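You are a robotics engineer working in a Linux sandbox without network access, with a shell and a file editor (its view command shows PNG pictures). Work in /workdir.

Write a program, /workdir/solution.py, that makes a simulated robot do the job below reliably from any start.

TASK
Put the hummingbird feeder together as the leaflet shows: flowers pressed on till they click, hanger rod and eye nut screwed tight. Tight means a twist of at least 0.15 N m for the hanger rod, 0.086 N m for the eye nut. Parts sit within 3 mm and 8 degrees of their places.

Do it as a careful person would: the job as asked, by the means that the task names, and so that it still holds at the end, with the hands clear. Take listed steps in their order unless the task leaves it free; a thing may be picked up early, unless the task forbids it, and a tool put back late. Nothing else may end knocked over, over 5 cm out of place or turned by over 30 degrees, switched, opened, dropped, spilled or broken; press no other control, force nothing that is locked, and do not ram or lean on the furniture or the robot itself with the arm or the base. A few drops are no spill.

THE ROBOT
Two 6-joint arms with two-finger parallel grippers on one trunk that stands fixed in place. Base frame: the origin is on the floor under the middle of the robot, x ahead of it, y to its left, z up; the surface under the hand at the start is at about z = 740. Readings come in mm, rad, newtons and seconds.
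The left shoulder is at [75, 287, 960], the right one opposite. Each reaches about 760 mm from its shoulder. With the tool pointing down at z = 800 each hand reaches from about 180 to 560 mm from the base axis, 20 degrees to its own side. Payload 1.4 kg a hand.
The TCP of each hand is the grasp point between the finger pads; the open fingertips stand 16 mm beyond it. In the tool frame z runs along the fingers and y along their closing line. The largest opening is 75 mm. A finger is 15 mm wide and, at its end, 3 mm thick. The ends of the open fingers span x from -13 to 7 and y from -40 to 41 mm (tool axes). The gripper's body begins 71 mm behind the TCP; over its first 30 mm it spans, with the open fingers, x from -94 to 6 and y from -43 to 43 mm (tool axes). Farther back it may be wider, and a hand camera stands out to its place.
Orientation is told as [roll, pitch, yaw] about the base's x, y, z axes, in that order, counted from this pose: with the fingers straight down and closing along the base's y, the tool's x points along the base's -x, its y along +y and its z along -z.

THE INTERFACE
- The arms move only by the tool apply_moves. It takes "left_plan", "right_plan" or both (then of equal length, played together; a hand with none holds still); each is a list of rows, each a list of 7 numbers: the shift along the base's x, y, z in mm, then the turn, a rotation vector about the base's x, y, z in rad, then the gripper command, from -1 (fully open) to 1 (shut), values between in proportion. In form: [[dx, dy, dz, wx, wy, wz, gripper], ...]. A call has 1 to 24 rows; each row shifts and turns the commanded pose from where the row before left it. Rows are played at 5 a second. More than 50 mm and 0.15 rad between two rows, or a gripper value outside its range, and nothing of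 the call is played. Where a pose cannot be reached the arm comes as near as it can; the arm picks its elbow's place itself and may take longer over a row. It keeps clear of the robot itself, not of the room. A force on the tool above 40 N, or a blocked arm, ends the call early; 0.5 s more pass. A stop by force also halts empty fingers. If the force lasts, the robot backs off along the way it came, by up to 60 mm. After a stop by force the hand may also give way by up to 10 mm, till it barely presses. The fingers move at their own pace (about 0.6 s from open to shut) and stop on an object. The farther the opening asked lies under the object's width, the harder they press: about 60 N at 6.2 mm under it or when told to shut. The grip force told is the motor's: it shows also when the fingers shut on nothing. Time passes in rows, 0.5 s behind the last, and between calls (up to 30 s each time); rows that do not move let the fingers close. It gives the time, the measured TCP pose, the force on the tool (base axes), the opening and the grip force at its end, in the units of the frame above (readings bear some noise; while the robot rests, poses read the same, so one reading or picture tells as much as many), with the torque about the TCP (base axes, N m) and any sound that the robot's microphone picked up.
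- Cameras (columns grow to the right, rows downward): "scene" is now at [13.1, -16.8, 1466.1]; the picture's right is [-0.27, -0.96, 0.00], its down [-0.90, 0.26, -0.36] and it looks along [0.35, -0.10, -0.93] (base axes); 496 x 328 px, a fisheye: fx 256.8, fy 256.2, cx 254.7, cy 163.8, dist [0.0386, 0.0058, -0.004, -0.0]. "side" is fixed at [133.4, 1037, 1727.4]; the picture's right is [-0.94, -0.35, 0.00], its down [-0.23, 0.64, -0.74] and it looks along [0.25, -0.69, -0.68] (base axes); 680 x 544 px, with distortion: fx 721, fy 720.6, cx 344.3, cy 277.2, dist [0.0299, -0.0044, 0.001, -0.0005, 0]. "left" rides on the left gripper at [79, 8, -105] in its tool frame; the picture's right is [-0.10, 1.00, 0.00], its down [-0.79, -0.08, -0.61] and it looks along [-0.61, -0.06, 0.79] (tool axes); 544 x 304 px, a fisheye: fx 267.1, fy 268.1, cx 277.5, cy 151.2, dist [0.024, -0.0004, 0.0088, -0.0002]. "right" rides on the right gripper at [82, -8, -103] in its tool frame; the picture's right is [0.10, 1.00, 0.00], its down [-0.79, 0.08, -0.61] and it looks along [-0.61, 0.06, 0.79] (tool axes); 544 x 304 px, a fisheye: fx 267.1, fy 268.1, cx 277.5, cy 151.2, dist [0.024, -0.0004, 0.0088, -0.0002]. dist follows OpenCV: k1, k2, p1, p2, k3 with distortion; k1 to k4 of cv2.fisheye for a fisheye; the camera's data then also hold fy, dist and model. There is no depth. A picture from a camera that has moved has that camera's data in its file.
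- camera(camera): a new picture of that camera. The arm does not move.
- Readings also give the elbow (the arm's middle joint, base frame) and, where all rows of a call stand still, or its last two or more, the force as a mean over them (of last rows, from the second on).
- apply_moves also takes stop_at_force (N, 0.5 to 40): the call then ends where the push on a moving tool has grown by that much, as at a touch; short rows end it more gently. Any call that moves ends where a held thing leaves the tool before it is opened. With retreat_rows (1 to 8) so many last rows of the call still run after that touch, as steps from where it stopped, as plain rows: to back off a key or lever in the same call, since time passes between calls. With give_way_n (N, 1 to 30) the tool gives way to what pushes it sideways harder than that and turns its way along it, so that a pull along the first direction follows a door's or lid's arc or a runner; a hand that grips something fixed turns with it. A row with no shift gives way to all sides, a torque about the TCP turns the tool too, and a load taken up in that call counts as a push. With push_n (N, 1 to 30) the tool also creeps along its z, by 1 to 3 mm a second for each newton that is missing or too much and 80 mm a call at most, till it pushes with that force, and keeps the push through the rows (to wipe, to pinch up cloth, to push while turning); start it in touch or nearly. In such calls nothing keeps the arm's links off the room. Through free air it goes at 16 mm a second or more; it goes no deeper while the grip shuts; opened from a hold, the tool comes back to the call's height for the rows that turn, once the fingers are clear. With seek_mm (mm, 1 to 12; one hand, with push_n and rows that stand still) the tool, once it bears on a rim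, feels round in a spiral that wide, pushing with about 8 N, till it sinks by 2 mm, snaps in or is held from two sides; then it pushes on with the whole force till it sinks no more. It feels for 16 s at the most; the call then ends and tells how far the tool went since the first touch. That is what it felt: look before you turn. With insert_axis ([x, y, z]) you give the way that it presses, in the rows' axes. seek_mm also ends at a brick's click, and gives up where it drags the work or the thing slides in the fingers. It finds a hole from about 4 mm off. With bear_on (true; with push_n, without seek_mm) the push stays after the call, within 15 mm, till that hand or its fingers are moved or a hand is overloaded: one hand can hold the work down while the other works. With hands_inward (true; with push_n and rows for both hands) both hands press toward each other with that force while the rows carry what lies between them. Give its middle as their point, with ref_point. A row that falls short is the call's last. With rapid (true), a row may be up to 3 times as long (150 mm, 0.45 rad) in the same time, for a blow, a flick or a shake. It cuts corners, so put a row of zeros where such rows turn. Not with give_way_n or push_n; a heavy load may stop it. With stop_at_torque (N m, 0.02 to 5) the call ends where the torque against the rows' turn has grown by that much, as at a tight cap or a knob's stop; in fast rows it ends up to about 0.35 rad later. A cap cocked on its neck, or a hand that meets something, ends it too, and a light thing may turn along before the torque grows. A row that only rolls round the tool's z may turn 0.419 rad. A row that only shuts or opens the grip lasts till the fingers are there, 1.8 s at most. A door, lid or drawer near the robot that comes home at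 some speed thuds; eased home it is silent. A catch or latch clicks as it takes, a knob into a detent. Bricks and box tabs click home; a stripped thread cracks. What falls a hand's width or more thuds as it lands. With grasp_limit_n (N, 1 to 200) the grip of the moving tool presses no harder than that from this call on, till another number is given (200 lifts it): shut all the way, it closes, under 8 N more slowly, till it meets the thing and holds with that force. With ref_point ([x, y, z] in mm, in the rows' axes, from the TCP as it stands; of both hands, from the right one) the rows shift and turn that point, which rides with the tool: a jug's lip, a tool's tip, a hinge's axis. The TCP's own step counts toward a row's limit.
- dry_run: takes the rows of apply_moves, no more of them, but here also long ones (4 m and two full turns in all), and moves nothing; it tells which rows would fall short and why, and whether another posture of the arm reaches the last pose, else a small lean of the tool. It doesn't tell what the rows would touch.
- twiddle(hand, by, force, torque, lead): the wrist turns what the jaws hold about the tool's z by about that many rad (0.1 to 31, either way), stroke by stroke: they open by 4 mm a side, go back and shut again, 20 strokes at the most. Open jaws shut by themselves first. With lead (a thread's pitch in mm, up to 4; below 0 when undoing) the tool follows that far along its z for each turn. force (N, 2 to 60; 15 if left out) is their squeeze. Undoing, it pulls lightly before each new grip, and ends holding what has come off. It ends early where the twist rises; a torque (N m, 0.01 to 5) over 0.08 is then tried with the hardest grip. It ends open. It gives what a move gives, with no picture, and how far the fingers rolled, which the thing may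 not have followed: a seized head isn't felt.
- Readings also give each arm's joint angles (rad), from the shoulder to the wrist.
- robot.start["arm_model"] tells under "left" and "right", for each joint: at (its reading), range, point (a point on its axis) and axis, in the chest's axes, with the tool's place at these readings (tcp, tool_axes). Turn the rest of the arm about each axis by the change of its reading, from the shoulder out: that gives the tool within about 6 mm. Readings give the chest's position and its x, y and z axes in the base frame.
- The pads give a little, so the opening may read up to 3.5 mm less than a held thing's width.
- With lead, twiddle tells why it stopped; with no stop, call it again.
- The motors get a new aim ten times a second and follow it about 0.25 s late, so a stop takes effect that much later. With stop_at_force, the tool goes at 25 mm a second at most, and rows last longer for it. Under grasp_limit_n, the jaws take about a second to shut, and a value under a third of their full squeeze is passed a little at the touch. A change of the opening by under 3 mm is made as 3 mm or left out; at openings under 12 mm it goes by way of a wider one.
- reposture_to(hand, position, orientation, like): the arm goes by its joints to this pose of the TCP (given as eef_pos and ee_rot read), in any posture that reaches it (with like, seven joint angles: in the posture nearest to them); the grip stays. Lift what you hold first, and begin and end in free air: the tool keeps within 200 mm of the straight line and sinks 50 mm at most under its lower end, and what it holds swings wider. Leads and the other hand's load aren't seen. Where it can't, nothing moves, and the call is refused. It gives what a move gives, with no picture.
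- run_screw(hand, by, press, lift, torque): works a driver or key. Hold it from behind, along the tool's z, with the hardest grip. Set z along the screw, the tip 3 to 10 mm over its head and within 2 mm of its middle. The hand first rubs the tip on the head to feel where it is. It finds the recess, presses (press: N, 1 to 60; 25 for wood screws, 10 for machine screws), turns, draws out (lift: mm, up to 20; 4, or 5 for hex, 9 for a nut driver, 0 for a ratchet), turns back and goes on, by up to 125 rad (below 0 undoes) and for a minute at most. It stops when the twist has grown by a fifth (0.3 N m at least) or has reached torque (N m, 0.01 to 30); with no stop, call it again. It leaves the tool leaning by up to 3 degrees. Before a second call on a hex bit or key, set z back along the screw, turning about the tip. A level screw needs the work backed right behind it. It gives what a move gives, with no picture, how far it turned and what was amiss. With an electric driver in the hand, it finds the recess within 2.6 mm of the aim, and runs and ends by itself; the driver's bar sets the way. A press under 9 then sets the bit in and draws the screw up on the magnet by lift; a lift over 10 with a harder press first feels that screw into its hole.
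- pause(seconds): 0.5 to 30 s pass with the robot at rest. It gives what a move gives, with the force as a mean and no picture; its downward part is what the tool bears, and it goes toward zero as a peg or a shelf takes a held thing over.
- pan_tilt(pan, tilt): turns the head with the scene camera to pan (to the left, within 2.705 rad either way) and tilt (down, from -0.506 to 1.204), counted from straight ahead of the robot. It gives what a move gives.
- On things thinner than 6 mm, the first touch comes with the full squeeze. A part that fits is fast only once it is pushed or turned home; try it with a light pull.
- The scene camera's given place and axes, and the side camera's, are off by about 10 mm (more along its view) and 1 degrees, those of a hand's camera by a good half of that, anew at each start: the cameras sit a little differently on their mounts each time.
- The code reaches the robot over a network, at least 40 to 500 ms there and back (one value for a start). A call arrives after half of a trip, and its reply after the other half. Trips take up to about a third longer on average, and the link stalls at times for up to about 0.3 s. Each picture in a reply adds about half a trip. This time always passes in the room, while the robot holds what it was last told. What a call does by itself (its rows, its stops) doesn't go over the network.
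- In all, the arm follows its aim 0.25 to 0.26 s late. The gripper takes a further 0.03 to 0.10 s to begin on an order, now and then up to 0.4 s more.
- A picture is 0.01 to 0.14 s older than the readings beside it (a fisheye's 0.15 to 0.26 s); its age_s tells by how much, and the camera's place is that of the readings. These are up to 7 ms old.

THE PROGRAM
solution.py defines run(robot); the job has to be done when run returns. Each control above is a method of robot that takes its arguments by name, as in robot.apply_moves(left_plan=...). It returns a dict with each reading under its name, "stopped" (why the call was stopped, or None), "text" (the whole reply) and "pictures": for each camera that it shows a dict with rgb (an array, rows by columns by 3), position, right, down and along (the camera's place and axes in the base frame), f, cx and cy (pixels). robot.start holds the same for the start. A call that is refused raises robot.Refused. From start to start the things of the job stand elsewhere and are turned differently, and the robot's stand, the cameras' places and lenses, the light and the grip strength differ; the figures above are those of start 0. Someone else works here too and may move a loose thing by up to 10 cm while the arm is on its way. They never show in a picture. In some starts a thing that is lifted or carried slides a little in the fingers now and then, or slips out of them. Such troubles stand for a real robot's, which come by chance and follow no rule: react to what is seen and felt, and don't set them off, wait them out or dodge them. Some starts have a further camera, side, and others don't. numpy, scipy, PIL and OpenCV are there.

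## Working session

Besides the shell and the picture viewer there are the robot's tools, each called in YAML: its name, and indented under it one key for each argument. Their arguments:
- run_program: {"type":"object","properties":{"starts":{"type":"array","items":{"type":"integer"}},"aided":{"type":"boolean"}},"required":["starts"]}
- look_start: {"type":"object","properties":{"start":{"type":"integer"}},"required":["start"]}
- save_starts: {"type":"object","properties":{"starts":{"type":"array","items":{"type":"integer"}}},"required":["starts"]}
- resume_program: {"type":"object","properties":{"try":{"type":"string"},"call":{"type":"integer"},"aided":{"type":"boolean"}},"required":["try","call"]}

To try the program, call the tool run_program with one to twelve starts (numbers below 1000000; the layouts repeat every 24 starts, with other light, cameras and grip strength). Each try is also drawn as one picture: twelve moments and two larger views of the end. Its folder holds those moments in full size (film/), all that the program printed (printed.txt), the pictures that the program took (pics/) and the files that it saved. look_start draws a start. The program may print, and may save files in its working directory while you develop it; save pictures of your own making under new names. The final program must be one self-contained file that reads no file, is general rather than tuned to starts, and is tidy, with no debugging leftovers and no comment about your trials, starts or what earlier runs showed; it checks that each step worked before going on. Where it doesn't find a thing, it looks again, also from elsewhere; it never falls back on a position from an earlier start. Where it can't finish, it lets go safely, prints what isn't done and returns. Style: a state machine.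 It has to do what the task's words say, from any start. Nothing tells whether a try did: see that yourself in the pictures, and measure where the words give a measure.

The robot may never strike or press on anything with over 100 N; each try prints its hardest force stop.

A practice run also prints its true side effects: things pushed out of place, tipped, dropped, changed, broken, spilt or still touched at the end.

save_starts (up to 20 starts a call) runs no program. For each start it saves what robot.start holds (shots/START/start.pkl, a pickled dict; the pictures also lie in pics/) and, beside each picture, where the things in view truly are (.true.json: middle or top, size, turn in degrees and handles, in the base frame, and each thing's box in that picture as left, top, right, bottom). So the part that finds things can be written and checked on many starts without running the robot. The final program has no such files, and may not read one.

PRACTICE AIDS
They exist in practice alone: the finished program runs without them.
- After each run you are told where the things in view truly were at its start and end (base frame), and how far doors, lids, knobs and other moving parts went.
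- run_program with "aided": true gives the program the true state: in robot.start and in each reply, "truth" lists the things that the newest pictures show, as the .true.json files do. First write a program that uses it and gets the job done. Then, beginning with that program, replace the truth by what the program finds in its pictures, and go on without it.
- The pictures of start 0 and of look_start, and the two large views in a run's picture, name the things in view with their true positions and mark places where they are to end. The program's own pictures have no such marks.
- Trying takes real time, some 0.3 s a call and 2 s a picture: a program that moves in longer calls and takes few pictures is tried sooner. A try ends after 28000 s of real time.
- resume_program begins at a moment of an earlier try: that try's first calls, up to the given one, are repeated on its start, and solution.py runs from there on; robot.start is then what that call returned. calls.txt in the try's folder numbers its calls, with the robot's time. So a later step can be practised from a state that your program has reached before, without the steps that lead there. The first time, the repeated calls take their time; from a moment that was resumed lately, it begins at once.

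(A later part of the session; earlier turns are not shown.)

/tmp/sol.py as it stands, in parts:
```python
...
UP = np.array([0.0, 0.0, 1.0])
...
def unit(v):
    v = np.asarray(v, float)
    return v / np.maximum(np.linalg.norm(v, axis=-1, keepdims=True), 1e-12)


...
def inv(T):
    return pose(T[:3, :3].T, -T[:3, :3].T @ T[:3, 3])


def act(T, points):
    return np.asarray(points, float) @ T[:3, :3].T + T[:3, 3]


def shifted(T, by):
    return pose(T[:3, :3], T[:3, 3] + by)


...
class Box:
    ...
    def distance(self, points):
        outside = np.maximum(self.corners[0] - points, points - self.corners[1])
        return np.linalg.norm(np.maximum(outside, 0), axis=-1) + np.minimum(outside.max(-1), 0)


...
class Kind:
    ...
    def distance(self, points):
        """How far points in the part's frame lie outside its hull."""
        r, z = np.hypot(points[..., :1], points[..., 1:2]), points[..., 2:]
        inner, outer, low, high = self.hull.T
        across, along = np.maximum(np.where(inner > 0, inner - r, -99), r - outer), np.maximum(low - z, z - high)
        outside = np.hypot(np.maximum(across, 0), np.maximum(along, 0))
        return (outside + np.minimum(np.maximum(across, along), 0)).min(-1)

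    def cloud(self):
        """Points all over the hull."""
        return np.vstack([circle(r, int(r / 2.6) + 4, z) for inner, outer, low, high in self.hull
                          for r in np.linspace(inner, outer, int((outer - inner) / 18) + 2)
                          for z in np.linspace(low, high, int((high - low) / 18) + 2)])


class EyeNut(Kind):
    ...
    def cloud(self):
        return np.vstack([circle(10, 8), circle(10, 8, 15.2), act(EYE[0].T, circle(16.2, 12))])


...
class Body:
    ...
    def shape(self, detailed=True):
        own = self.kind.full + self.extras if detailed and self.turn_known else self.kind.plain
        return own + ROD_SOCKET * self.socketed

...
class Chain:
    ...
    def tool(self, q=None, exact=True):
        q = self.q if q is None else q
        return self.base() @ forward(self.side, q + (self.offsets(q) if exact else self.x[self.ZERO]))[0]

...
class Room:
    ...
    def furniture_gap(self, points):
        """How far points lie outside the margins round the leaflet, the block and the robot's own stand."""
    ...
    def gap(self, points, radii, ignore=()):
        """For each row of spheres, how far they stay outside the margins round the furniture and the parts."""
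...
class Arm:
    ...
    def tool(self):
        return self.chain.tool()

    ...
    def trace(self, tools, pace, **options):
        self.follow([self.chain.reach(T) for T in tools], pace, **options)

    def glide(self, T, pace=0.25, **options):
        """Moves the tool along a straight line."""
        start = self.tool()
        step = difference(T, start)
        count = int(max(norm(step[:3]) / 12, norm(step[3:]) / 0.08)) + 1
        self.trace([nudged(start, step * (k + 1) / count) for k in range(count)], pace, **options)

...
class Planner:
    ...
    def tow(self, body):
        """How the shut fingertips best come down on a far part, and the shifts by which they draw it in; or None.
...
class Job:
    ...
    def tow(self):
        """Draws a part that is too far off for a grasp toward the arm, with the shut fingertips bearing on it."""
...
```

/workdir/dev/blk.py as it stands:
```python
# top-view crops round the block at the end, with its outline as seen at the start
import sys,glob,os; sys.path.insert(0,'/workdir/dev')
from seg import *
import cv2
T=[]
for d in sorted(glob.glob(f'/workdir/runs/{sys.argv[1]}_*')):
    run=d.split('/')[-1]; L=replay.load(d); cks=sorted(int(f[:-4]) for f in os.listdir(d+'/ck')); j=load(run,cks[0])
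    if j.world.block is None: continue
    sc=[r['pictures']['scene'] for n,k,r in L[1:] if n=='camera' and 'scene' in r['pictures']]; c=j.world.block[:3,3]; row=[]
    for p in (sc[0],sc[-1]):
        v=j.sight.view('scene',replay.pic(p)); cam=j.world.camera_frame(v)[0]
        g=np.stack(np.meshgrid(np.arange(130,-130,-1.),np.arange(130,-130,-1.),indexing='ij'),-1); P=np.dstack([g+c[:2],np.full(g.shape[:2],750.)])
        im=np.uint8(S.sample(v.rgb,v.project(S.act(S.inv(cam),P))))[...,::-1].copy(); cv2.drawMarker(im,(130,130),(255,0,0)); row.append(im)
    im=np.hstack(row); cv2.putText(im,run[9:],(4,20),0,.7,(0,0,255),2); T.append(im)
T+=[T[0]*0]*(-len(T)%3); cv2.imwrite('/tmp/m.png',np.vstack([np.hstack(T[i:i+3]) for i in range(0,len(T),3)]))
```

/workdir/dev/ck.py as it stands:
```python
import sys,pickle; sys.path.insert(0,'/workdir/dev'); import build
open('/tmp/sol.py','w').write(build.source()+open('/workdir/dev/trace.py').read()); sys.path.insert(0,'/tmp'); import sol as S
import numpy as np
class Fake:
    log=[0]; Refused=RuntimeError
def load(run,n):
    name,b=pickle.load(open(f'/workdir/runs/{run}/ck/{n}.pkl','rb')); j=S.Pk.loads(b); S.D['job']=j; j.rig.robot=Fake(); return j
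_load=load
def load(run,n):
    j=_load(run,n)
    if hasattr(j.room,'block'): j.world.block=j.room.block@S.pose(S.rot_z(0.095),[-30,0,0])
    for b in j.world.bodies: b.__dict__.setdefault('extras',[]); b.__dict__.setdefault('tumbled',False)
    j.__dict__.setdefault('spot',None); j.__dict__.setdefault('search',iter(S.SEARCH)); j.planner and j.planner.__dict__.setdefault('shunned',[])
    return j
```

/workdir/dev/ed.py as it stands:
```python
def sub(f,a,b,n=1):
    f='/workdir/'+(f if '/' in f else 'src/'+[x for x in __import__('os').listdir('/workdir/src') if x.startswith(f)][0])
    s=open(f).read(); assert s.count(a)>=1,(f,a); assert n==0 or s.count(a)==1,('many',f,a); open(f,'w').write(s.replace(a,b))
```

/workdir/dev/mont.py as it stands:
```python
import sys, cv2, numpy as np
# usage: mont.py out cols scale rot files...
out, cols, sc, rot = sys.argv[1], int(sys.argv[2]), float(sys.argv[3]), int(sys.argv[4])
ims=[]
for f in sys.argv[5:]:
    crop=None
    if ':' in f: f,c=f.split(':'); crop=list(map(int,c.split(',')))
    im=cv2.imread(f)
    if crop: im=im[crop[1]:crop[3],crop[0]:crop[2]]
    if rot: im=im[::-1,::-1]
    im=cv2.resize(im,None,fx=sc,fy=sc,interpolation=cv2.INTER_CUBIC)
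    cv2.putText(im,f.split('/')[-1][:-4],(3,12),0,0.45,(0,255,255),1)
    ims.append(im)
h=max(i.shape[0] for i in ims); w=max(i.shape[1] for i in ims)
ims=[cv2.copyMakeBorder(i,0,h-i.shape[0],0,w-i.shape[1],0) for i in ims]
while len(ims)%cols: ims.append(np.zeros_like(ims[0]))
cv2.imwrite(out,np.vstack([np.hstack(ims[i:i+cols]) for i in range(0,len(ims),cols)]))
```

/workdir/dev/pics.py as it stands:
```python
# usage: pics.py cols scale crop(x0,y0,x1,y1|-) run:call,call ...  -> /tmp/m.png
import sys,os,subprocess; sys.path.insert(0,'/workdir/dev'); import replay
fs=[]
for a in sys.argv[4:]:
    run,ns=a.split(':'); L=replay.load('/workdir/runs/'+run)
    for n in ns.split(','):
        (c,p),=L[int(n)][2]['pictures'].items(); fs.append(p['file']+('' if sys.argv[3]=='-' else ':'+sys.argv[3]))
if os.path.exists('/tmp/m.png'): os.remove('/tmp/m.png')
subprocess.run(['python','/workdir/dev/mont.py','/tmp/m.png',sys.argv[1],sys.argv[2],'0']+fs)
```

View /tmp/m.png

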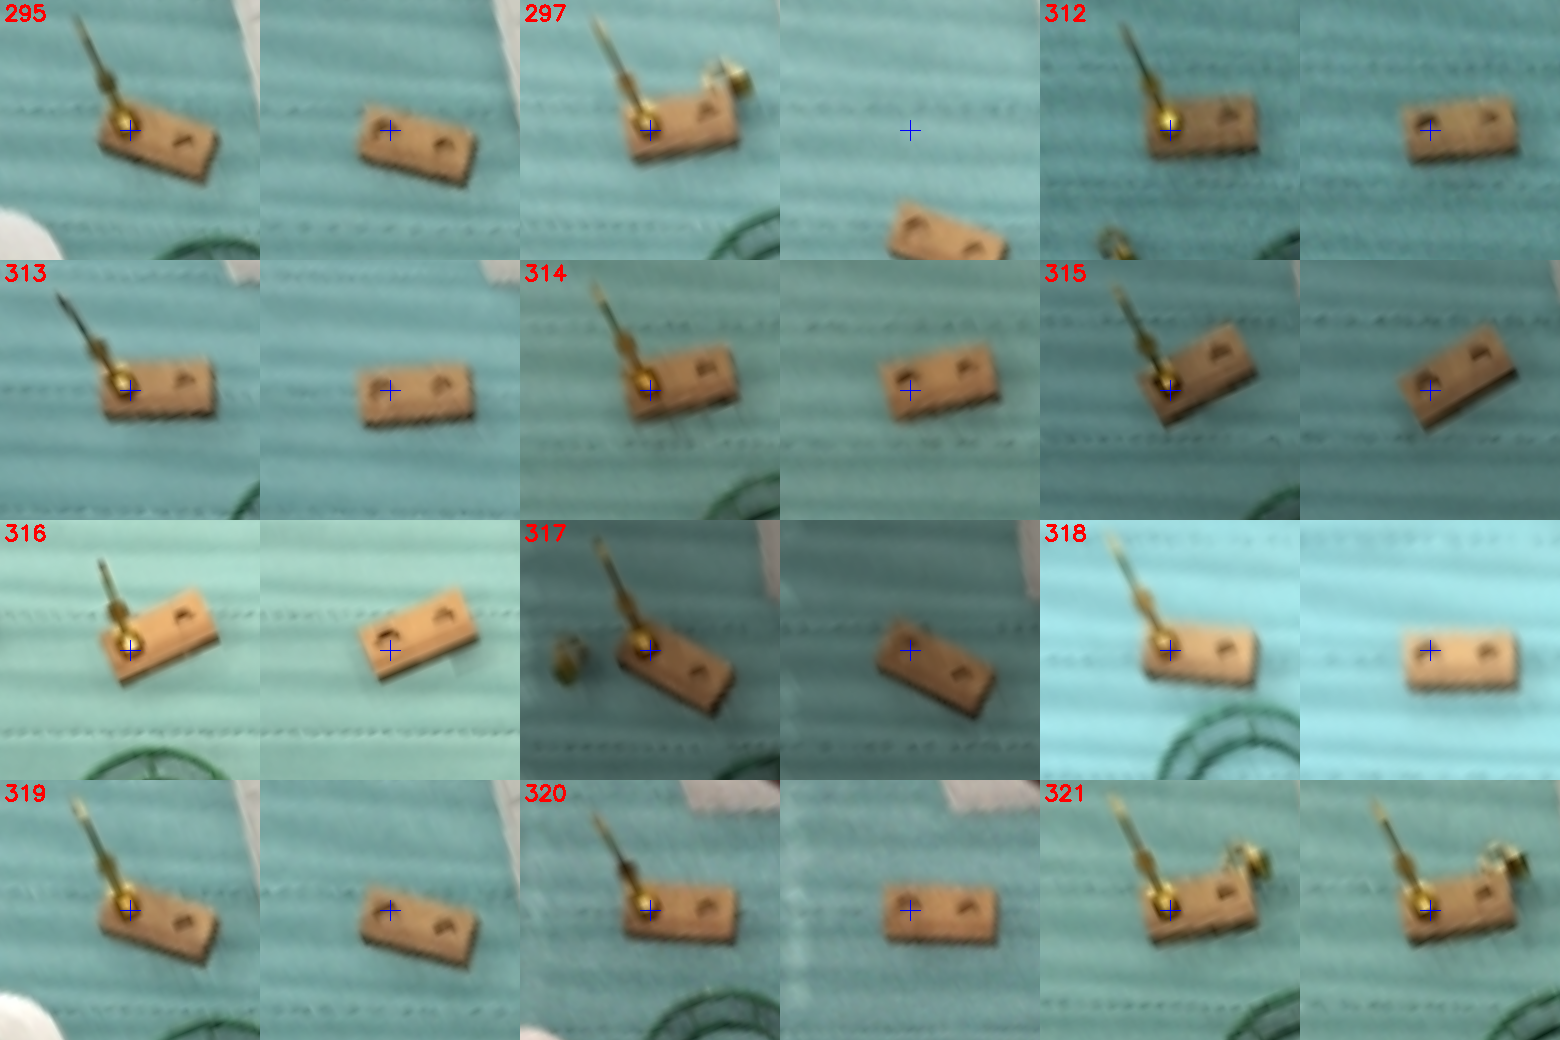

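```bash
cd /workdir; awk '($1>=345 && $1<=400)||($1>=615 && $1<=672)' runs/039_start297/trace.txt | sed 's/  */ /g' | cut -c1-170
```

```text
 345 fingers 40.0 39.5 0.0 rel -1.88 -0.55 h 7.07 tilt -11 -1
 347 look right 0.2s cove:0.80/123/3.3 flow5:0.80/63/1.8 +2 rel -0.08 -0.20 h 7.70 tilt -7 1
 347 INSPECT rod t=633 
 353 look left 0.1s rod:0.84/118/2.2 +2 
 353 PICK rod t=649 left rest 0 hold [ 0. 0. 50.7] lean 0.70 cant 0.00 cost 1.6 
 356 look left 0.9s rod:0.83/190/2.0 +2 
 359 look left 0.0s rod:0.82/222/1.1 +2 
 361 look left 0.0s rod:0.81/257/0.7 +2 
 362 glide [-1.7 -0.8 -2.5] [-6.5, -0.5, 0.9]
 363 look left 0.0s rod:0.60/274/1.2 +2 
 364 settled [ 0.9 0.7 0.7 4.1 1.9 13.2] 
 365 fingers 0.0 18.5 32.5 
 366 glide [ 2. -0. 12.3] [3.4, 0.0, -0.9]
 367 glide [-1.6 -0.6 -5.8] [7.1, 1.2, -1.7]
 368 look left 0.4s rod:0.77/276/2.0 +2 inhand [32.4 0.5 37.6] [-666.4 -10.2 -745.6] 
 368 SET_DOWN rod t=675 
 368 berth [490 320] [ 6.7 -0.1 -7.5]
 371 look left 0.0s rod:0.78/273/1.3 +2 inhand [32.5 0.5 37.6] [-674.1 -9.9 -738.6] 
 374 settled [ 2.3 0.7 1.3 4.7 -7.6 11.7] 
 375 glide [-1.3 -0.1 -1.5] [-1.6, 0.6, 4.4]
 376 fingers 33.7 33.4 0.0 
 378 look left 0.0s rod:0.82/197/0.7 +3 
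 378 PICK rod t=696 left rest None hold [ 0. 0. 50.7] lean 0.00 cant 0.00 cost 0.0 
 380 look left 0.0s rod:0.82/138/1.5 +3 
 383 look left 0.0s rod:0.82/179/0.9 +2 
 385 look left 0.0s rod:0.84/225/1.5 +2 
 386 glide [ 0.5 -0.4 -1.1] [-1.2, 0.1, 1.1]
 387 look left 0.0s rod:0.79/265/0.7 +2 
 390 settled [0.9 0.2 0.5 4. 6.5 6.2] 
 391 fingers 0.0 18.5 31.6 
 392 glide [1.6 0.1 4.5] [-0.3, -0.1, -3.4]
 393 look left 0.0s rod:0.75/189/0.6 +2 inhand [-1. 0.6 50. ] [ 0.6 -12.5 -999.9] 
 393 FIT rod t=720 
 396 look left 0.0s rod:0.86/171/0.4 cove:0.87/31/3.2 +2 inhand [-0.9 0.6 49.9] [ -0.1 -11.9 -999.9] rel 2.55 5.71 h 87.77 tilt 4 -8
 399 look left 0.1s rod:0.77/181/0.9 cove:0.97/48/0.5 +2 inhand [-0.8 0.6 49.7] [ 0.6 -12.2 -999.9] rel -0.76 0.76 h 78.12 tilt 0 -5
 615 glide [ 0.3 -29.5 0.4] [-8.8, 2.9, 5.1]
 618 glide [-6.7 -6.9 -2.3] [6.6, -0.2, 0.3]
 619 glide [ 2.5 -0.1 8.8] [-1.0, -1.0, -2.1]
 619 INSPECT nut t=1236 
 622 look left 0.3s nut:0.24/127/2.4 +1 
 622 TOW nut t=1242 left rest 1 hold [ 0.2 1.9 32.5] lean 0.98 cant 0.77 cost 0.0 [array([ 0., 0., -0.]), array([-80. , 2.4, 0. ])]
 624 look left 0.0s nut:0.66/128/2.3 +1 
 627 look left 0.0s nut:0.64/99/3.0 +1 
 628 glide [-1.6 -1. -1.8] [-5.4, 1.8, 1.2]
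 629 look left 0.1s nut:0.29/52/0.6X +0 lost nut 
 631 settled [-1. 0.1 -1.1 1.7 -1. 6.4] 
 632 dip [-3.9, 0.2, 3.9]
 633 glide [0.2 0. 0.6] [-0.69, -0.15, 4.74]
 635 glide [-2.8 -3. -1. ] [4.0, 0.8, -0.2]
 636 glide [-1. 0.5 1.2] [4.1, -0.3, -3.9]
 636 INSPECT nut t=1272 
 638 look left 0.3s nut:0.14/128/1.2 +1 
 638 PICK nut t=1277 left rest 0 hold [ 0. 0. 33.] lean 0.92 cant 0.00 cost 3.9 
 640 look left 0.0s nut:0.80/177/1.6 +1 
 643 look left 0.0s nut:0.78/177/2.1 +1 
 644 glide [2.5 0.9 1.4] [-7.1, -0.6, 1.4]
 645 look left 0.1s nut:0.33/134/1.4X +0 lost nut 
 649 settled [ -0.5 1.1 -0. -2.6 -4.2 -12.1] 
 650 dip [0.1, 0.6, 2.6]
 651 fingers 0.0 31.7 32.3 
 652 glide [ 3. 0.5 10.8] [3.2, 0.3, -2.6]
 653 glide [0.6 0.1 2.3] [1.6, 0.0, -2.8]
 654 look left 0.0s nut:0.76/96/1.3 +1 inhand [-18.6 -1.7 34.7] [ 693.3 57. -718.4] 
 654 SET_DOWN nut t=1301 
 654 berth [490 260] [ 0.6 6.9 -7.2]
 657 look left 0.0s nut:0.77/94/1.3 +1 inhand [-18.4 -1.7 34.1] [ 693.5 57.7 -718.1] 
 658 settled [-0.7 2.2 1. 9.4 3.5 0.7] 
 659 glide [-3.3 -0.3 -4.8] [-5.1, 2.7, 3.8]
 660 fingers 46.4 46.8 0.0 
 662 look left 0.0s nut:0.82/112/1.0 +1 
 662 PICK nut t=1320 left rest None hold [ 0. 0. 36.] lean 0.00 cant 0.00 cost 0.0 
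 665 look left 0.0s nut:0.81/101/1.5 +1 
 668 look left 0.0s nut:0.79/127/1.0 +1 
 669 glide [-0.3 -1.2 -0.4] [-0.2, -0.7, 1.4]
 670 look left 0.0s nut:0.78/104/1.0 +1 
```

```bash
cd /workdir; awk '($1>=590 && $1<=615)' runs/039_start297/trace.txt | sed 's/  */ /g' | cut -c1-190; python dev/pics.py 3 1 - 039_start297:353,368,$(awk '($1>=592 && $1<=615 && $2=="look"){printf "%s,",$1}' runs/039_start297/trace.txt | cut -d, -f1-4 | sed 's/,$//'),622,624,638; cp /tmp/m.png /tmp/m1.png; python dev/blk.py 038; grep -h ' TOW ' runs/03[2-9]_*/trace.txt /dev/null -H | sed 's/  */ /g; s/runs.//; s/.trace.txt//; s/hold.*lean/lean/; s/array//g; s/t=.*rest .//' | cut -c1-130
```

```text
 590 glide [-0.3 0.2 -1. ] rel 0.11 -0.67 h 69.78 tilt 0 2 [2.3, 3.9, 4.8]
 590 LEAVE moat t=1173 
 591 fingers 59.6 59.6 0.0 rel 0.11 -0.67 h 69.78 tilt 0 2
 593 look right 0.1s guar:0.98/61/1.3 rod:0.81/28/0.8 moat:0.76/118/0.8 +3 rel -0.33 -0.83 h 70.32 tilt -2 3
 593 TOW nut t=1177 left rest 1 hold [ 0. 1.9 32.6] lean 0.88 cant -0.23 cost 0.0 [array([ 0.3, -40. , -0. ]), array([-79.7, -40.7, 0. ])]
 599 look left 0.0s nut:0.72/103/3.1 +1 
 602 look left 0.0s nut:0.71/78/1.9 +1 
 604 look left 0.0s nut:0.60/80/5.1 +1 
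 606 look left 0.0s nut:0.69/75/1.3 +1 
 607 glide [-3.1 -0.2 -5.2] [-7.8, -0.5, 2.2]
 608 look left 0.0s nut:0.77/62/0.4 +1 
 613 settled [-1. -0.6 0.8 -2. 11.8 3.9] 
 614 dip [1.4, -0.3, 4.0]
 615 glide [ 0.3 -29.5 0.4] [-8.8, 2.9, 5.1]
032_start11: 572 TOW nut one lean 0.88 cant 0.72 cost 0.0 [([ -4.4, -79.9, 0. ]), ([-84.2, -75.5, 0. ])]
032_start189: 332 TOW flow4  lean 1.10 cant -0.50 cost 0.0 [([-0., 0., 0.]), ([-44. , -9.4, 0. ])]
032_start33: 597 TOW nut  lean 0.90 cant 0.00 cost 0.0 [([ 1.2, -40. , -0. ]), ([-78.7, -42.5, 0. ])]
032_start88: 666 TOW nut  lean 0.85 cant 0.22 cost 0.0 [([-0., 0., 0.]), ([-76. , -24.9, 0. ])]
032_start88: 684 TOW nut  lean 0.60 cant 0.00 cost 0.0 [([-0., 0., 0.]), ([-76. , -24.8, 0. ])]
034_start273: 608 TOW nut  lean 0.90 cant 0.00 cost 0.0 [([ 0.2, -40. , -0. ]), ([-79.8, -40.5, 0. ])]
034_start273: 628 TOW nut  lean 0.60 cant 0.17 cost 0.0 [([ 0., 0., -0.]), ([-79.9, 3.4, 0. ])]
034_start275: 585 TOW nut one lean 0.88 cant 0.72 cost 0.0 [([ -4.6, -79.9, 0. ]), ([-84.4, -75.3, 0. ])]
034_start280: 544 TOW nut  lean 0.85 cant 0.00 cost 0.0 [([-0., 0., 0.]), ([-76.3, -24.2, 0. ])]
034_start280: 565 TOW nut  lean 0.60 cant 0.00 cost 0.0 [([-0., 0., 0.]), ([-76.2, -24.2, 0. ])]
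034_start285: 304 TOW flow4  lean 1.07 cant 0.69 cost 0.0 [([-0., 0., 0.]), ([-43.9, -9.7, 0. ])]
036_start16: 767 TOW nut  lean 0.88 cant 0.00 cost 0.0 [([-0., 0., 0.]), ([-76., -25., 0.])]
036_start16: 788 TOW nut  lean 0.60 cant 0.00 cost 0.0 [([-0., 0., 0.]), ([-76. , -25.1, 0. ])]
036_start21: 376 TOW flow3  lean 1.07 cant 0.69 cost 0.0 [([-0., 0., 0.]), ([-44. , -9.5, 0. ])]
037_start21: 396 TOW flow3 one lean 1.07 cant 0.69 cost 0.0 [([-0., 0., 0.]), ([-44. , -9.3, 0. ])]
038_start297: 603 TOW nut  lean 0.90 cant 0.00 cost 0.0 [([ 0.4, -40. , -0. ]), ([-79.6, -40.8, 0. ])]
038_start297: 623 TOW nut  lean 0.60 cant 0.32 cost 0.0 [([ 0., 0., -0.]), ([-79.9, 3.3, 0. ])]
038_start297: 636 TOW nut  lean 0.60 cant 0.32 cost 0.0 [([ 0., 0., -0.]), ([-79.9, 3.2, 0. ])]
038_start299: 580 TOW nut one lean 0.88 cant 0.72 cost 0.0 [([ -5.1, -79.8, 0. ]), ([-84.9, -74.8, 0. ])]
038_start299: 603 TOW nut  lean 0.65 cant 0.18 cost 0.0 [([ 0., 0., -0.]), ([-78.6, 15. , 0. ])]
038_start304: 608 TOW nut  lean 0.85 cant 0.00 cost 0.0 [([-0., 0., 0.]), ([-76.2, -24.4, 0. ])]
038_start304: 630 TOW nut  lean 0.60 cant 0.00 cost 0.0 [([-0., 0., 0.]), ([-76.2, -24.2, 0. ])]
038_start309: 292 TOW flow4  lean 1.10 cant -0.50 cost 0.0 [([-0., 0., 0.]), ([-43.8, -10.3, 0. ])]
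039_start297: 593 TOW nut  lean 0.88 cant -0.23 cost 0.0 [([ 0.3, -40. , -0. ]), ([-79.7, -40.7, 0. ])]
039_start297: 622 TOW nut  lean 0.98 cant 0.77 cost 0.0 [([ 0., 0., -0.]), ([-80. , 2.4, 0. ])]
```

View /tmp/m1.png

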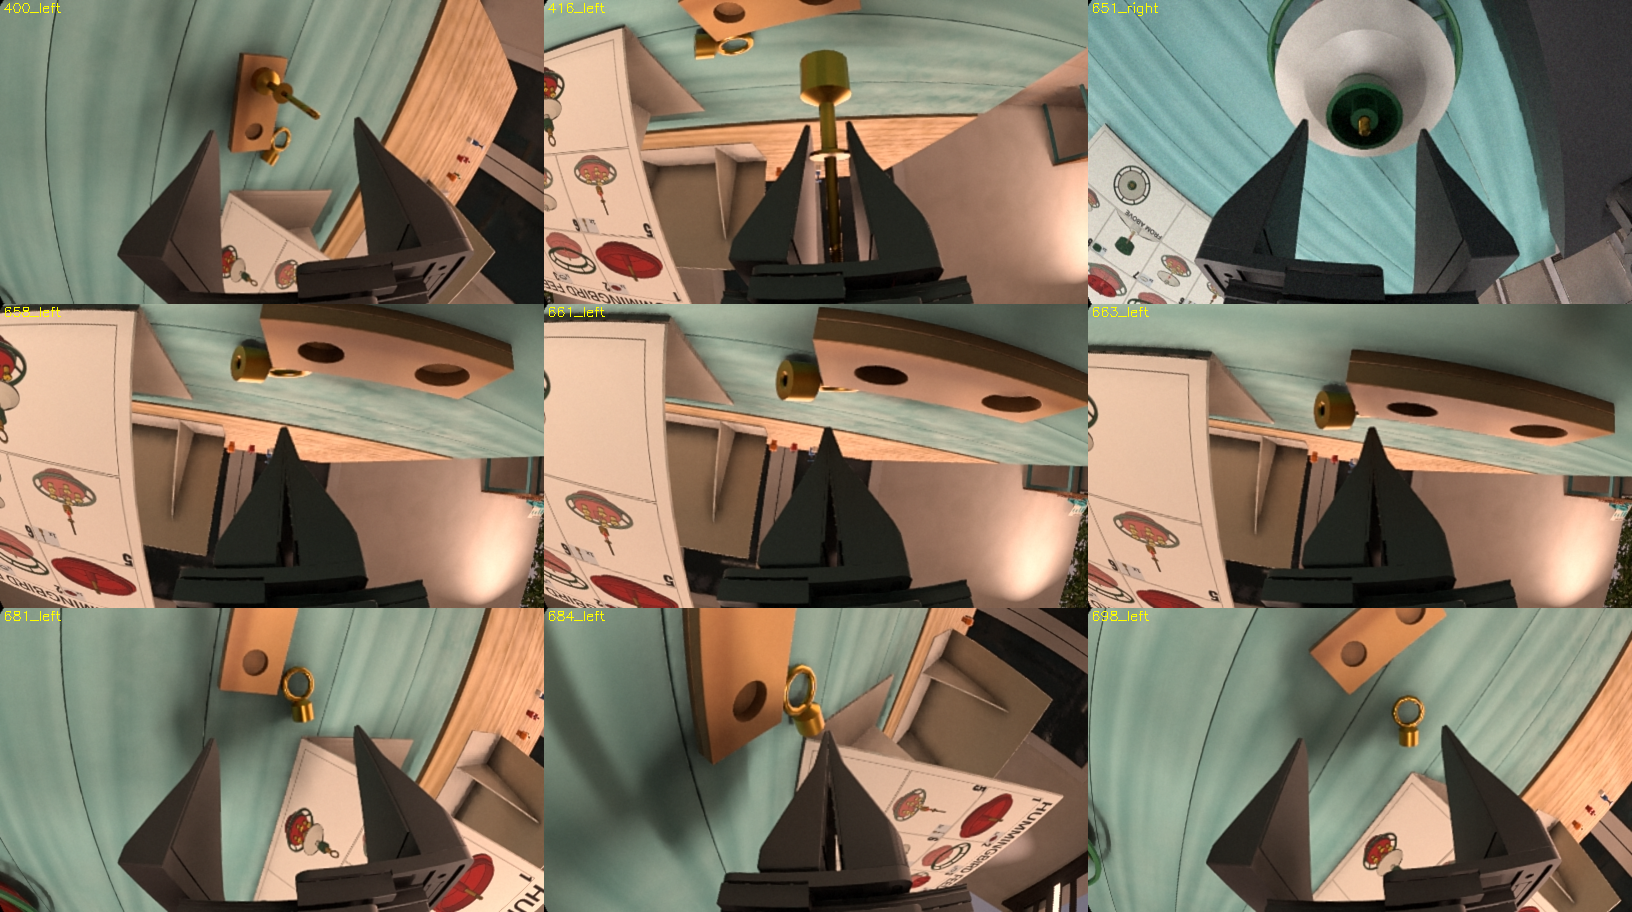

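```bash
cd /workdir; for f in runs/03[2-9]_*/trace.txt; do awk -v f=${f:5:12} '$2=="TOW"{t=1;p=$3;n=$1;s=""} t==1&&$2=="dip"{t=2;next} t==2&&$2=="glide"{$1="";$2="";s=s $0} t==2&&$2=="INSPECT"{print f,n,p,s;t=0}' $f; done | sed 's/  */ /g' | cut -c1-125; grep -n "^BLOCK\|^FINGERTIP\|FINGERTIP =" src/*.py; grep -n "def unit" -A3 src/p1_geometry.py
```

```text
032_start11/ 572 nut [ -2.1 -27.3 -1.2] [-8.6, 3.8, 5.4] [-2.7 -3.4 1.7] [6.3, -0.8, -0.4] [ 1.4 0.2 10.1] [5.7, -1.2, -3.3]
032_start189 332 flow4 [0.4 0.1 1.4] [-6.73, -1.3, 5.46] [-2.7 -1.7 -0.9] [5.9, 2.5, 0.5] [0.5 0. 8.2] [5.9, 2.2, -3.7]
032_start33/ 597 nut [ 1.3 -13.9 1. ] [-3.7, 1.5, 4.4] [-3.3 -2.8 0.8] [6.2, 0.6, 1.1] [ 1.8 -0.3 8.6] [-0.1, -1.3, -2.6]
032_start88/ 666 nut [ 0.7 -0.1 1.3] [-5.68, -1.87, 4.87] [-6.4 -2.4 -0.3] [5.8, 2.8, 1.5] [0.5 0. 9.1] [-0.9, 0.5, -2.2]
032_start88/ 684 nut [0.5 0.1 0.7] [-1.69, -0.53, 4.33] [-5.1 -1.5 0.8] [4.9, 2.2, 0.4] [2.1 0.5 4.9] [-0.4, -0.1, -3.1]
034_start273 608 nut [-0.1 -9.8 0.9] [-8.0, 1.2, 5.0] [-6.5 -1.9 -0.4] [6.6, 0.6, 1.1] [ 3.7 -0.4 12.8] [1.9, 0.2, -2.0]
034_start273 628 nut [ 0.3 -0. 0.9] [-8.85, 0.34, 5.51] [-9.7 0. 1.2] [7.3, -0.2, 0.8] [-0.4 0.1 8.7] [-0.4, 0.6, -2.7]
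034_start275 585 nut [ -2.1 -18.7 -1. ] [-8.5, 2.3, 6.0] [-2.2 -5. 1.8] [4.9, -0.6, 0.6] [ 2.2 -0.6 11.3] [5.1, 0.3, -3.5]
034_start280 544 nut [ 0.7 -0.1 1.8] [-1.66, -0.43, 6.8] [-5.6 -1.3 1.1] [6.5, 1.2, 1.0] [ 3.3 1.2 11.8] [-0.1, 1.1, -2.1]
034_start280 565 nut [-0. -0.1 0.4] [0.55, 0.32, 3.98] [-2.4 -0.6 1.2] [5.3, 1.9, 0.8] [1.3 0.8 2.5] [0.0, -1.3, -2.3]
034_start285 304 flow4 [ 0. -0.2 1.8] [-5.38, -0.91, 5.51] [-1.5 -2.4 -0.6] [6.6, 1.3, 0.1] [-0. 0.4 5.4] [6.1, 1.3, -2.6]
036_start16/ 767 nut [ 0.5 -0.2 1.4] [0.0, 0.28, 3.74] [-4.7 -1.5 -0.3] [5.4, 2.2, 0.6] [0.1 0.1 7.4] [0.6, 0.8, -2.4]
036_start16/ 788 nut [0. 0. 0.7] [0.66, 0.15, 4.72] [-3.3 -1. 0.9] [6.0, 1.5, 0.5] [1.5 0.6 3.6] [0.6, 0.1, -2.1]
036_start21/ 376 flow3 [0.6 0.1 1.7] [-4.5, -1.06, 5.25] [-1. -1. -0.5] [5.9, 1.9, 0.7] [1.3 0. 6.4] [5.4, 1.1, -3.2]
037_start21/ 396 flow3 [ 0.5 -0.2 1.2] [-3.21, -0.85, 4.47] [-1.2 -1.9 0.2] [4.9, 1.5, 0.8] [-0. -0.2 6.5] [7.0, 1.4, -3.4]
038_start297 603 nut [ -0.2 -13.1 1. ] [-3.6, 2.0, 4.7] [-3.4 -4.9 0.6] [5.5, 1.0, 1.4] [ 0.7 -0.3 7.7] [1.5, 0.6, -3.5]
038_start297 636 nut [-0. 0.5 0.5] [-5.82, 0.33, 4.21] [-4.7 -0.1 0.7] [6.2, 0.6, -0.2] [-0.9 0.9 3.8] [0.6, 0.7, -1.5]
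038_start299 580 nut [ -0.8 -14. -1.1] [-9.1, 3.7, 6.2] [-1.8 -2.1 1.6] [5.6, -0.7, 0.5] [0.9 0.7 7.3] [5.8, -0.5, -2.7]
038_start299 603 nut [0.5 0.2 0.6] [-1.2, 0.13, 4.98] [-3.6 0.7 1.8] [5.7, -1.0, -0.1] [ 3.4 -0.6 8.9] [-0.5, -0.1, -2.0]
038_start304 608 nut [ 0.6 -0.1 1.6] [-2.54, -0.93, 4.06] [-6.9 -2. 0.4] [5.8, 1.4, 0.3] [ 0.6 0.1 10. ] [0.1, -1.3, -3.6] [-
038_start304 630 nut [ 0.3 -0. 0.6] [-6.61, -1.95, 4.72] [-5.9 -2.8 1.4] [5.5, 2.1, 1.2] [1.7 0.5 7. ] [0.6, 0.2, -3.6]
038_start309 292 flow4 [ 0.4 -0.4 1.3] [-3.23, -0.73, 4.47] [-1.8 -2.4 -0.1] [7.4, 1.5, 0.8] [2.2 0.5 9. ] [5.0, 1.5, -2.6] [
039_start297 593 nut [ 0.3 -29.5 0.4] [-8.8, 2.9, 5.1] [-6.7 -6.9 -2.3] [6.6, -0.2, 0.3] [ 2.5 -0.1 8.8] [-1.0, -1.0, -2.1]
039_start297 622 nut [0.2 0. 0.6] [-0.69, -0.15, 4.74] [-2.8 -3. -1. ] [4.0, 0.8, -0.2] [-1. 0.5 1.2] [4.1, -0.3, -3.9]
src/p3_parts.py:66:BLOCK = Box([-27, -27, 0], [87, 27, 14])
src/p3_parts.py:93:PAD_MIDDLE, PAD_END, PAD_CORNER, FINGERTIP = (0, 0), (1, 10.5), (3.9, 12.7), (6, 16)
30:def unit(v):
31-    v = np.asarray(v, float)
32-    return v / np.maximum(np.linalg.norm(v, axis=-1, keepdims=True), 1e-12)
33-
```

View /tmp/m.png

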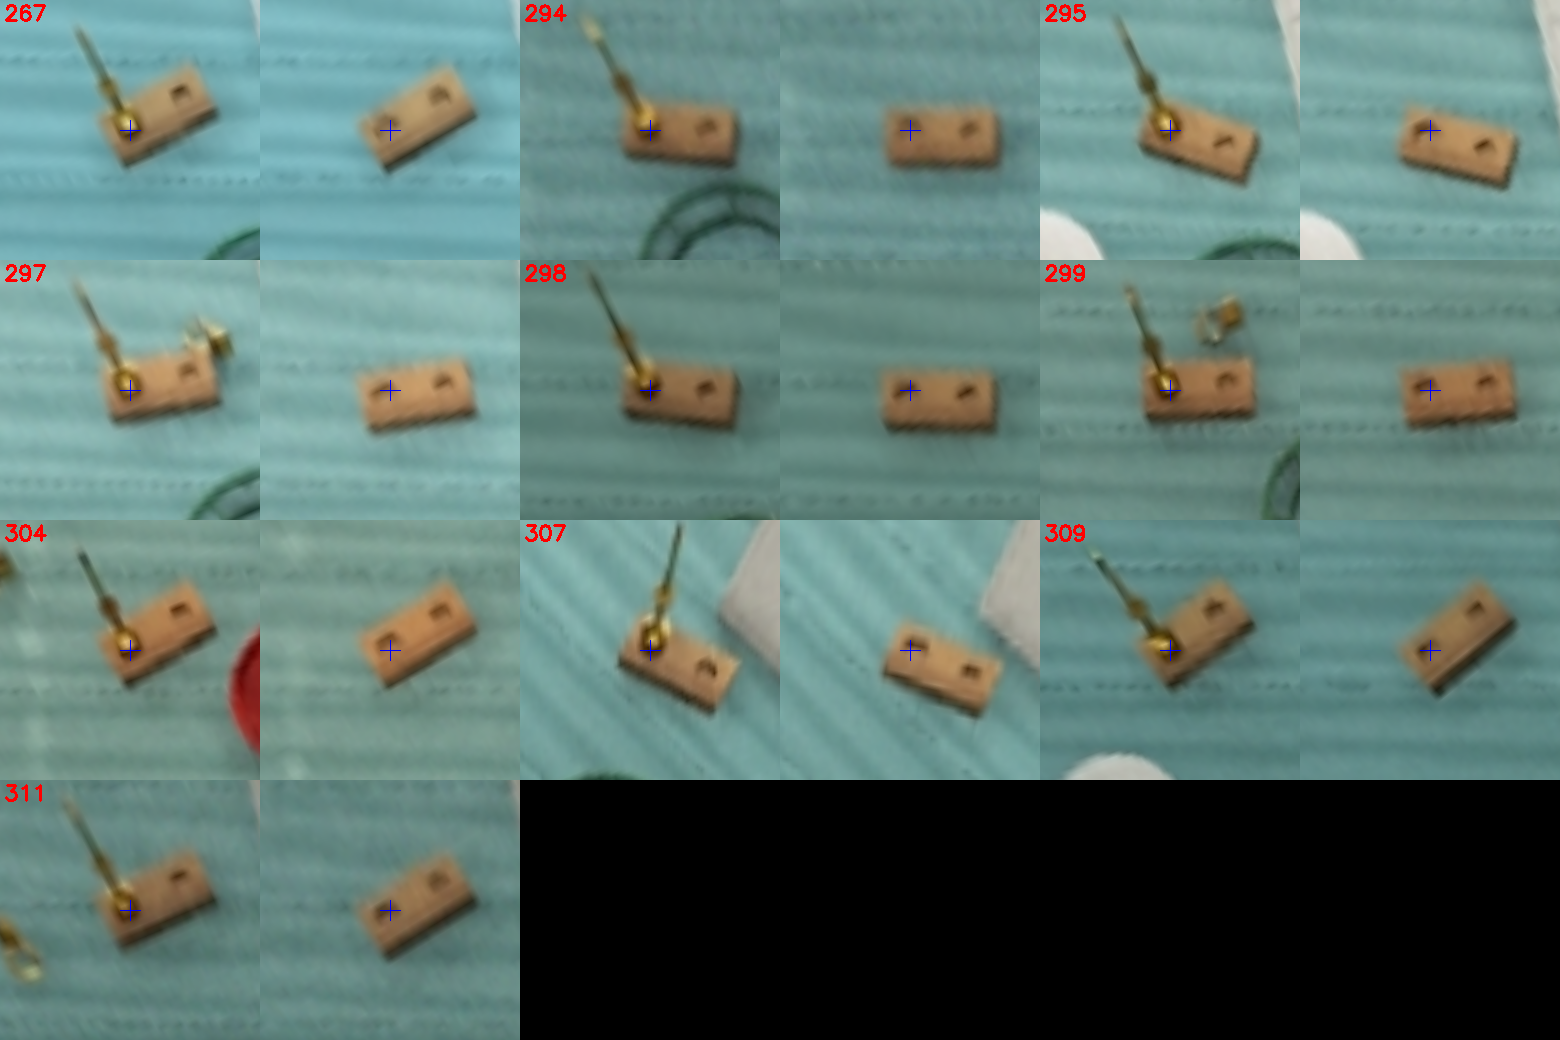

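```bash
cd /workdir; python - <<'E'
import sys; sys.path.insert(0,'dev')
from ed import sub
sub('p9','''            arm.glide(shifted(start, draw), pace=0.1, force=-3 * UP)
''','''            if not arm.haul(shifted(start, draw), 0.1, 6, press=3):
                break
''')
sub('p9','''        """Lifts the hand straight up, pulling harder where friction and load hold it back."""
        goal = shifted(self.arm.tool(), height * UP)
        for pull in (0, 1.5, 3, 5):
            self.arm.glide(goal, pace=0.15, force=pull * UP)
            if self.arm.tool()[2, 3] > goal[2, 3] - 9:
                break
''','''        self.arm.haul(shifted(self.arm.tool(), height * UP), 0.15, 9)
''')
sub('p7','''    def swivel(self''','''    def haul(self, T, pace, short, press=0):
        """Glides to a pose, pulling harder where friction and load hold it back; returns whether it got that near."""
        way = unit((T - self.tool())[:3, 3])
        for pull in (0, 1.5, 3, 5):
            self.glide(T, pace, force=pull * way - press * UP)
            if (T - self.tool())[:3, 3] @ way < short:
                return True
        return False

    def swivel(self''')
sub('p8','sorted(range(-160, 161, 40), key=abs)','sorted(range(-160, 161, 20), key=abs)')
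sub('p8','''            gaps = self.room.gap(act(T, kind.cloud()) + path[:, None], 0, [body])
''','''            gaps = self.room.gap(act(T, kind.cloud()) + path[:, None], 0, [body])
            if gaps.min() < min(4, gaps[0] - 4) or gaps[-4:].min() < (0 if slender else 12):
                continue
''')
sub('p8','            if best is not None and gaps.min() > min(4, gaps[0] - 4):','            if best is not None:')
E
cat > dev/tows.py <<'E'
import sys,os,re,glob,time; sys.path.insert(0,'/workdir/dev')
from ck import *
np.set_printoptions(precision=0,suppress=True)
for d in sorted(glob.glob('/workdir/runs/03[2-9]_*')+glob.glob('/workdir/runs/04*')):
    run=d.split('/')[-1]
    for n,nm in re.findall(r'^ *(\d+) TOW (\w+)',open(d+'/trace.txt').read(),re.M):
        j=load(run,int(n)); b=j.world.bodies[11 if nm=='nut' else 10 if nm=='moat' else 2+int(nm[-1])]; t=time.time(); r=j.planner.tow(b)
        if r:
            path=np.vstack([np.linspace(0,r[1][0],3),np.linspace(*r[1],5)[1:]]); g=j.room.gap(S.act(b.T,b.kind.cloud())+path[:,None],0,[b])
        print(run,n,nm,r and f'{r[1][0][:2]} {r[1][1][:2]} lean {np.arccos(-r[0].R[2,2]):.2f} cant {r[0].R[2,1]:.2f} {g}','%.1fs'%(time.time()-t))
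E
python dev/tows.py
```

```text
032_start11 572 nut [ -4. -80.] [-84. -76.] lean 0.88 cant 0.72 [18. 14.  9. 18. 16. 14. 12.] 0.2s
032_start189 332 flow4 [-0.  0.] [-44.  -9.] lean 1.10 cant -0.50 [60. 60. 60. 62. 64. 65. 67.] 0.0s
032_start33 597 nut [ -5. 160.] [-85. 157.] lean 0.95 cant 0.00 [-4. -1. 32. 26. 28. 31. 35.] 0.5s
032_start88 666 nut [-0.  0.] [-76. -25.] lean 0.85 cant 0.22 [102. 102. 102.  86.  71.  60.  53.] 0.0s
032_start88 684 nut [-0.  0.] [-76. -25.] lean 0.60 cant 0.00 [59. 59. 59. 53. 52. 55. 60.] 0.0s
034_start273 608 nut [ -1. 160.] [-81. 160.] lean 0.95 cant 0.00 [-4. -0. 33. 26. 28. 31. 35.] 0.4s
034_start273 628 nut [ -2. -40.] [-82. -37.] lean 0.60 cant 0.17 [-4. -3. -5. 12. 30. 48. 66.] 0.4s
034_start275 585 nut [ -5. -80.] [-84. -75.] lean 0.88 cant 0.72 [20. 15.  4. 21. 18. 16. 13.] 0.1s
034_start280 544 nut [-0.  0.] [-76. -24.] lean 0.85 cant 0.00 [100. 100. 100.  84.  70.  59.  53.] 0.0s
034_start280 565 nut [-0.  0.] [-76. -24.] lean 0.60 cant 0.00 [58. 58. 58. 53. 54. 58. 63.] 0.0s
034_start285 304 flow4 [-0.  0.] [-44. -10.] lean 1.07 cant 0.69 [60. 60. 60. 61. 63. 65. 67.] 0.0s
036_start16 767 nut [-0.  0.] [-76. -25.] lean 0.88 cant 0.00 [101. 101. 101.  84.  70.  58.  51.] 0.0s
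036_start16 788 nut [-0.  0.] [-76. -25.] lean 0.60 cant 0.00 [57. 57. 57. 51. 51. 55. 59.] 0.0s
036_start21 376 flow3 [-0.  0.] [-44. -10.] lean 1.07 cant 0.69 [59. 59. 59. 61. 63. 64. 66.] 0.0s
037_start21 396 flow3 [-0.  0.] [-44.  -9.] lean 1.07 cant 0.69 [62. 62. 62. 64. 66. 67. 69.] 0.0s
038_start297 603 nut None 1.0s
038_start297 623 nut [0. 0.] [-80.   3.] lean 0.60 cant 0.32 [-2. -2. -2. 14. 34. 53. 73.] 0.0s
038_start297 636 nut [0. 0.] [-80.   3.] lean 0.60 cant 0.32 [-2. -2. -2. 13. 33. 52. 72.] 0.0s
038_start299 580 nut [ -5. -80.] [-85. -75.] lean 0.88 cant 0.72 [17. 12.  5. 20. 17. 15. 12.] 0.2s
038_start299 603 nut [ -4. -20.] [-82.  -5.] lean 0.65 cant 0.34 [ 9. 19. 29. 30. 39. 52. 69.] 0.0s
038_start304 608 nut [-0.  0.] [-76. -24.] lean 0.85 cant 0.00 [101. 101. 101.  84.  70.  60.  54.] 0.0s
038_start304 630 nut [-0.  0.] [-76. -24.] lean 0.60 cant 0.00 [57. 57. 57. 52. 52. 56. 60.] 0.0s
038_start309 292 flow4 [-0.  0.] [-44. -10.] lean 1.10 cant -0.50 [62. 62. 62. 64. 66. 68. 70.] 0.0s
039_start297 593 nut [ -1. 160.] [-81. 159.] lean 0.95 cant 0.24 [-3. -0. 33. 26. 28. 31. 35.] 0.5s
039_start297 622 nut [ -1. -20.] [-81. -18.] lean 0.98 cant 0.77 [-4. -3. -1. 13. 29. 47. 66.] 0.6s
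```

```bash
cd /workdir; python - <<'E'
import sys; sys.path.insert(0,'dev')
from ed import sub
sub('p8','sorted(range(-160, 161, 20), key=abs)','sorted(range(-160, 161, 40), key=abs)')
sub('p8','gaps[-4:].min() < (0 if slender else 12)','gaps[-4:].min() < 0')
E
python dev/tows.py | grep 'start\(33\|273\|297\|299\|11\|275\) '; cat > /tmp/d4.py <<'E'
import sys; sys.path.insert(0,'/workdir/dev')
from ck import *
import cv2
T=[]
for run,n in (('039_start297',593),('038_start297',603),('038_start299',580)):
    j=load(run,n); b=j.world.bodies[11]; c=b.T[:2,3]
    g=np.stack(np.meshgrid(np.arange(100,-150,-.5),np.arange(150,-120,-.5),indexing='ij'),-1); P=np.dstack([g+c,np.full(g.shape[:2],748.)])
    f=j.room.furniture_gap(P); im=np.full((*f.shape,3),255,np.uint8); im[f<0]=(150,150,200); im[f<-8]=(90,90,160)
    r=j.planner.tow(b)
    for d,col in zip((np.zeros(3),*r[1]),((0,160,200),(0,200,0),(200,100,0))):
        for z in (0,-5): im[b.kind.distance(S.act(S.inv(b.T),P-d+[0,0,z]))<0.5]=col
    T.append(im)
cv2.imwrite('/tmp/m.png',np.hstack(T))
E
python /tmp/d4.py
```

```text
032_start11 572 nut [ -4. -80.] [-84. -76.] lean 0.88 cant 0.72 [18. 14.  9. 18. 16. 14. 12.] 0.2s
032_start33 597 nut [ -5. 160.] [-85. 157.] lean 0.95 cant 0.00 [-4. -1. 32. 26. 28. 31. 35.] 0.5s
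034_start273 608 nut [ -1. 160.] [-81. 160.] lean 0.95 cant 0.00 [-4. -0. 33. 26. 28. 31. 35.] 0.5s
034_start273 628 nut [0. 0.] [-80.   3.] lean 0.60 cant 0.17 [-4. -4. -4.  8. 26. 44. 61.] 0.3s
034_start275 585 nut [ -5. -80.] [-84. -75.] lean 0.88 cant 0.72 [20. 15.  4. 21. 18. 16. 13.] 0.2s
038_start297 603 nut None 0.9s
038_start297 623 nut [0. 0.] [-80.   3.] lean 0.60 cant 0.32 [-2. -2. -2. 14. 34. 53. 73.] 0.0s
038_start297 636 nut [0. 0.] [-80.   3.] lean 0.60 cant 0.32 [-2. -2. -2. 13. 33. 52. 72.] 0.0s
038_start299 580 nut [ -5. -80.] [-85. -75.] lean 0.88 cant 0.72 [17. 12.  5. 20. 17. 15. 12.] 0.2s
038_start299 603 nut [0. 0.] [-79.  15.] lean 0.65 cant 0.18 [ 9.  9.  9. 12. 24. 41. 57.] 0.0s
039_start297 593 nut [  0. -40.] [-80. -41.] lean 0.88 cant -0.23 [-3. -1.  1.  1.  0.  3.  7.] 0.4s
039_start297 622 nut [0. 0.] [-80.   2.] lean 0.98 cant 0.77 [-4. -4. -4.  3. 22. 42. 61.] 0.5sTraceback (most recent call last):
  File "/tmp/d4.py", line 10, in <module>
    for d,col in zip((np.zeros(3),*r[1]),((0,160,200),(0,200,0),(200,100,0))):
                                   ~^^^
TypeError: 'NoneType' object is not subscriptable
```

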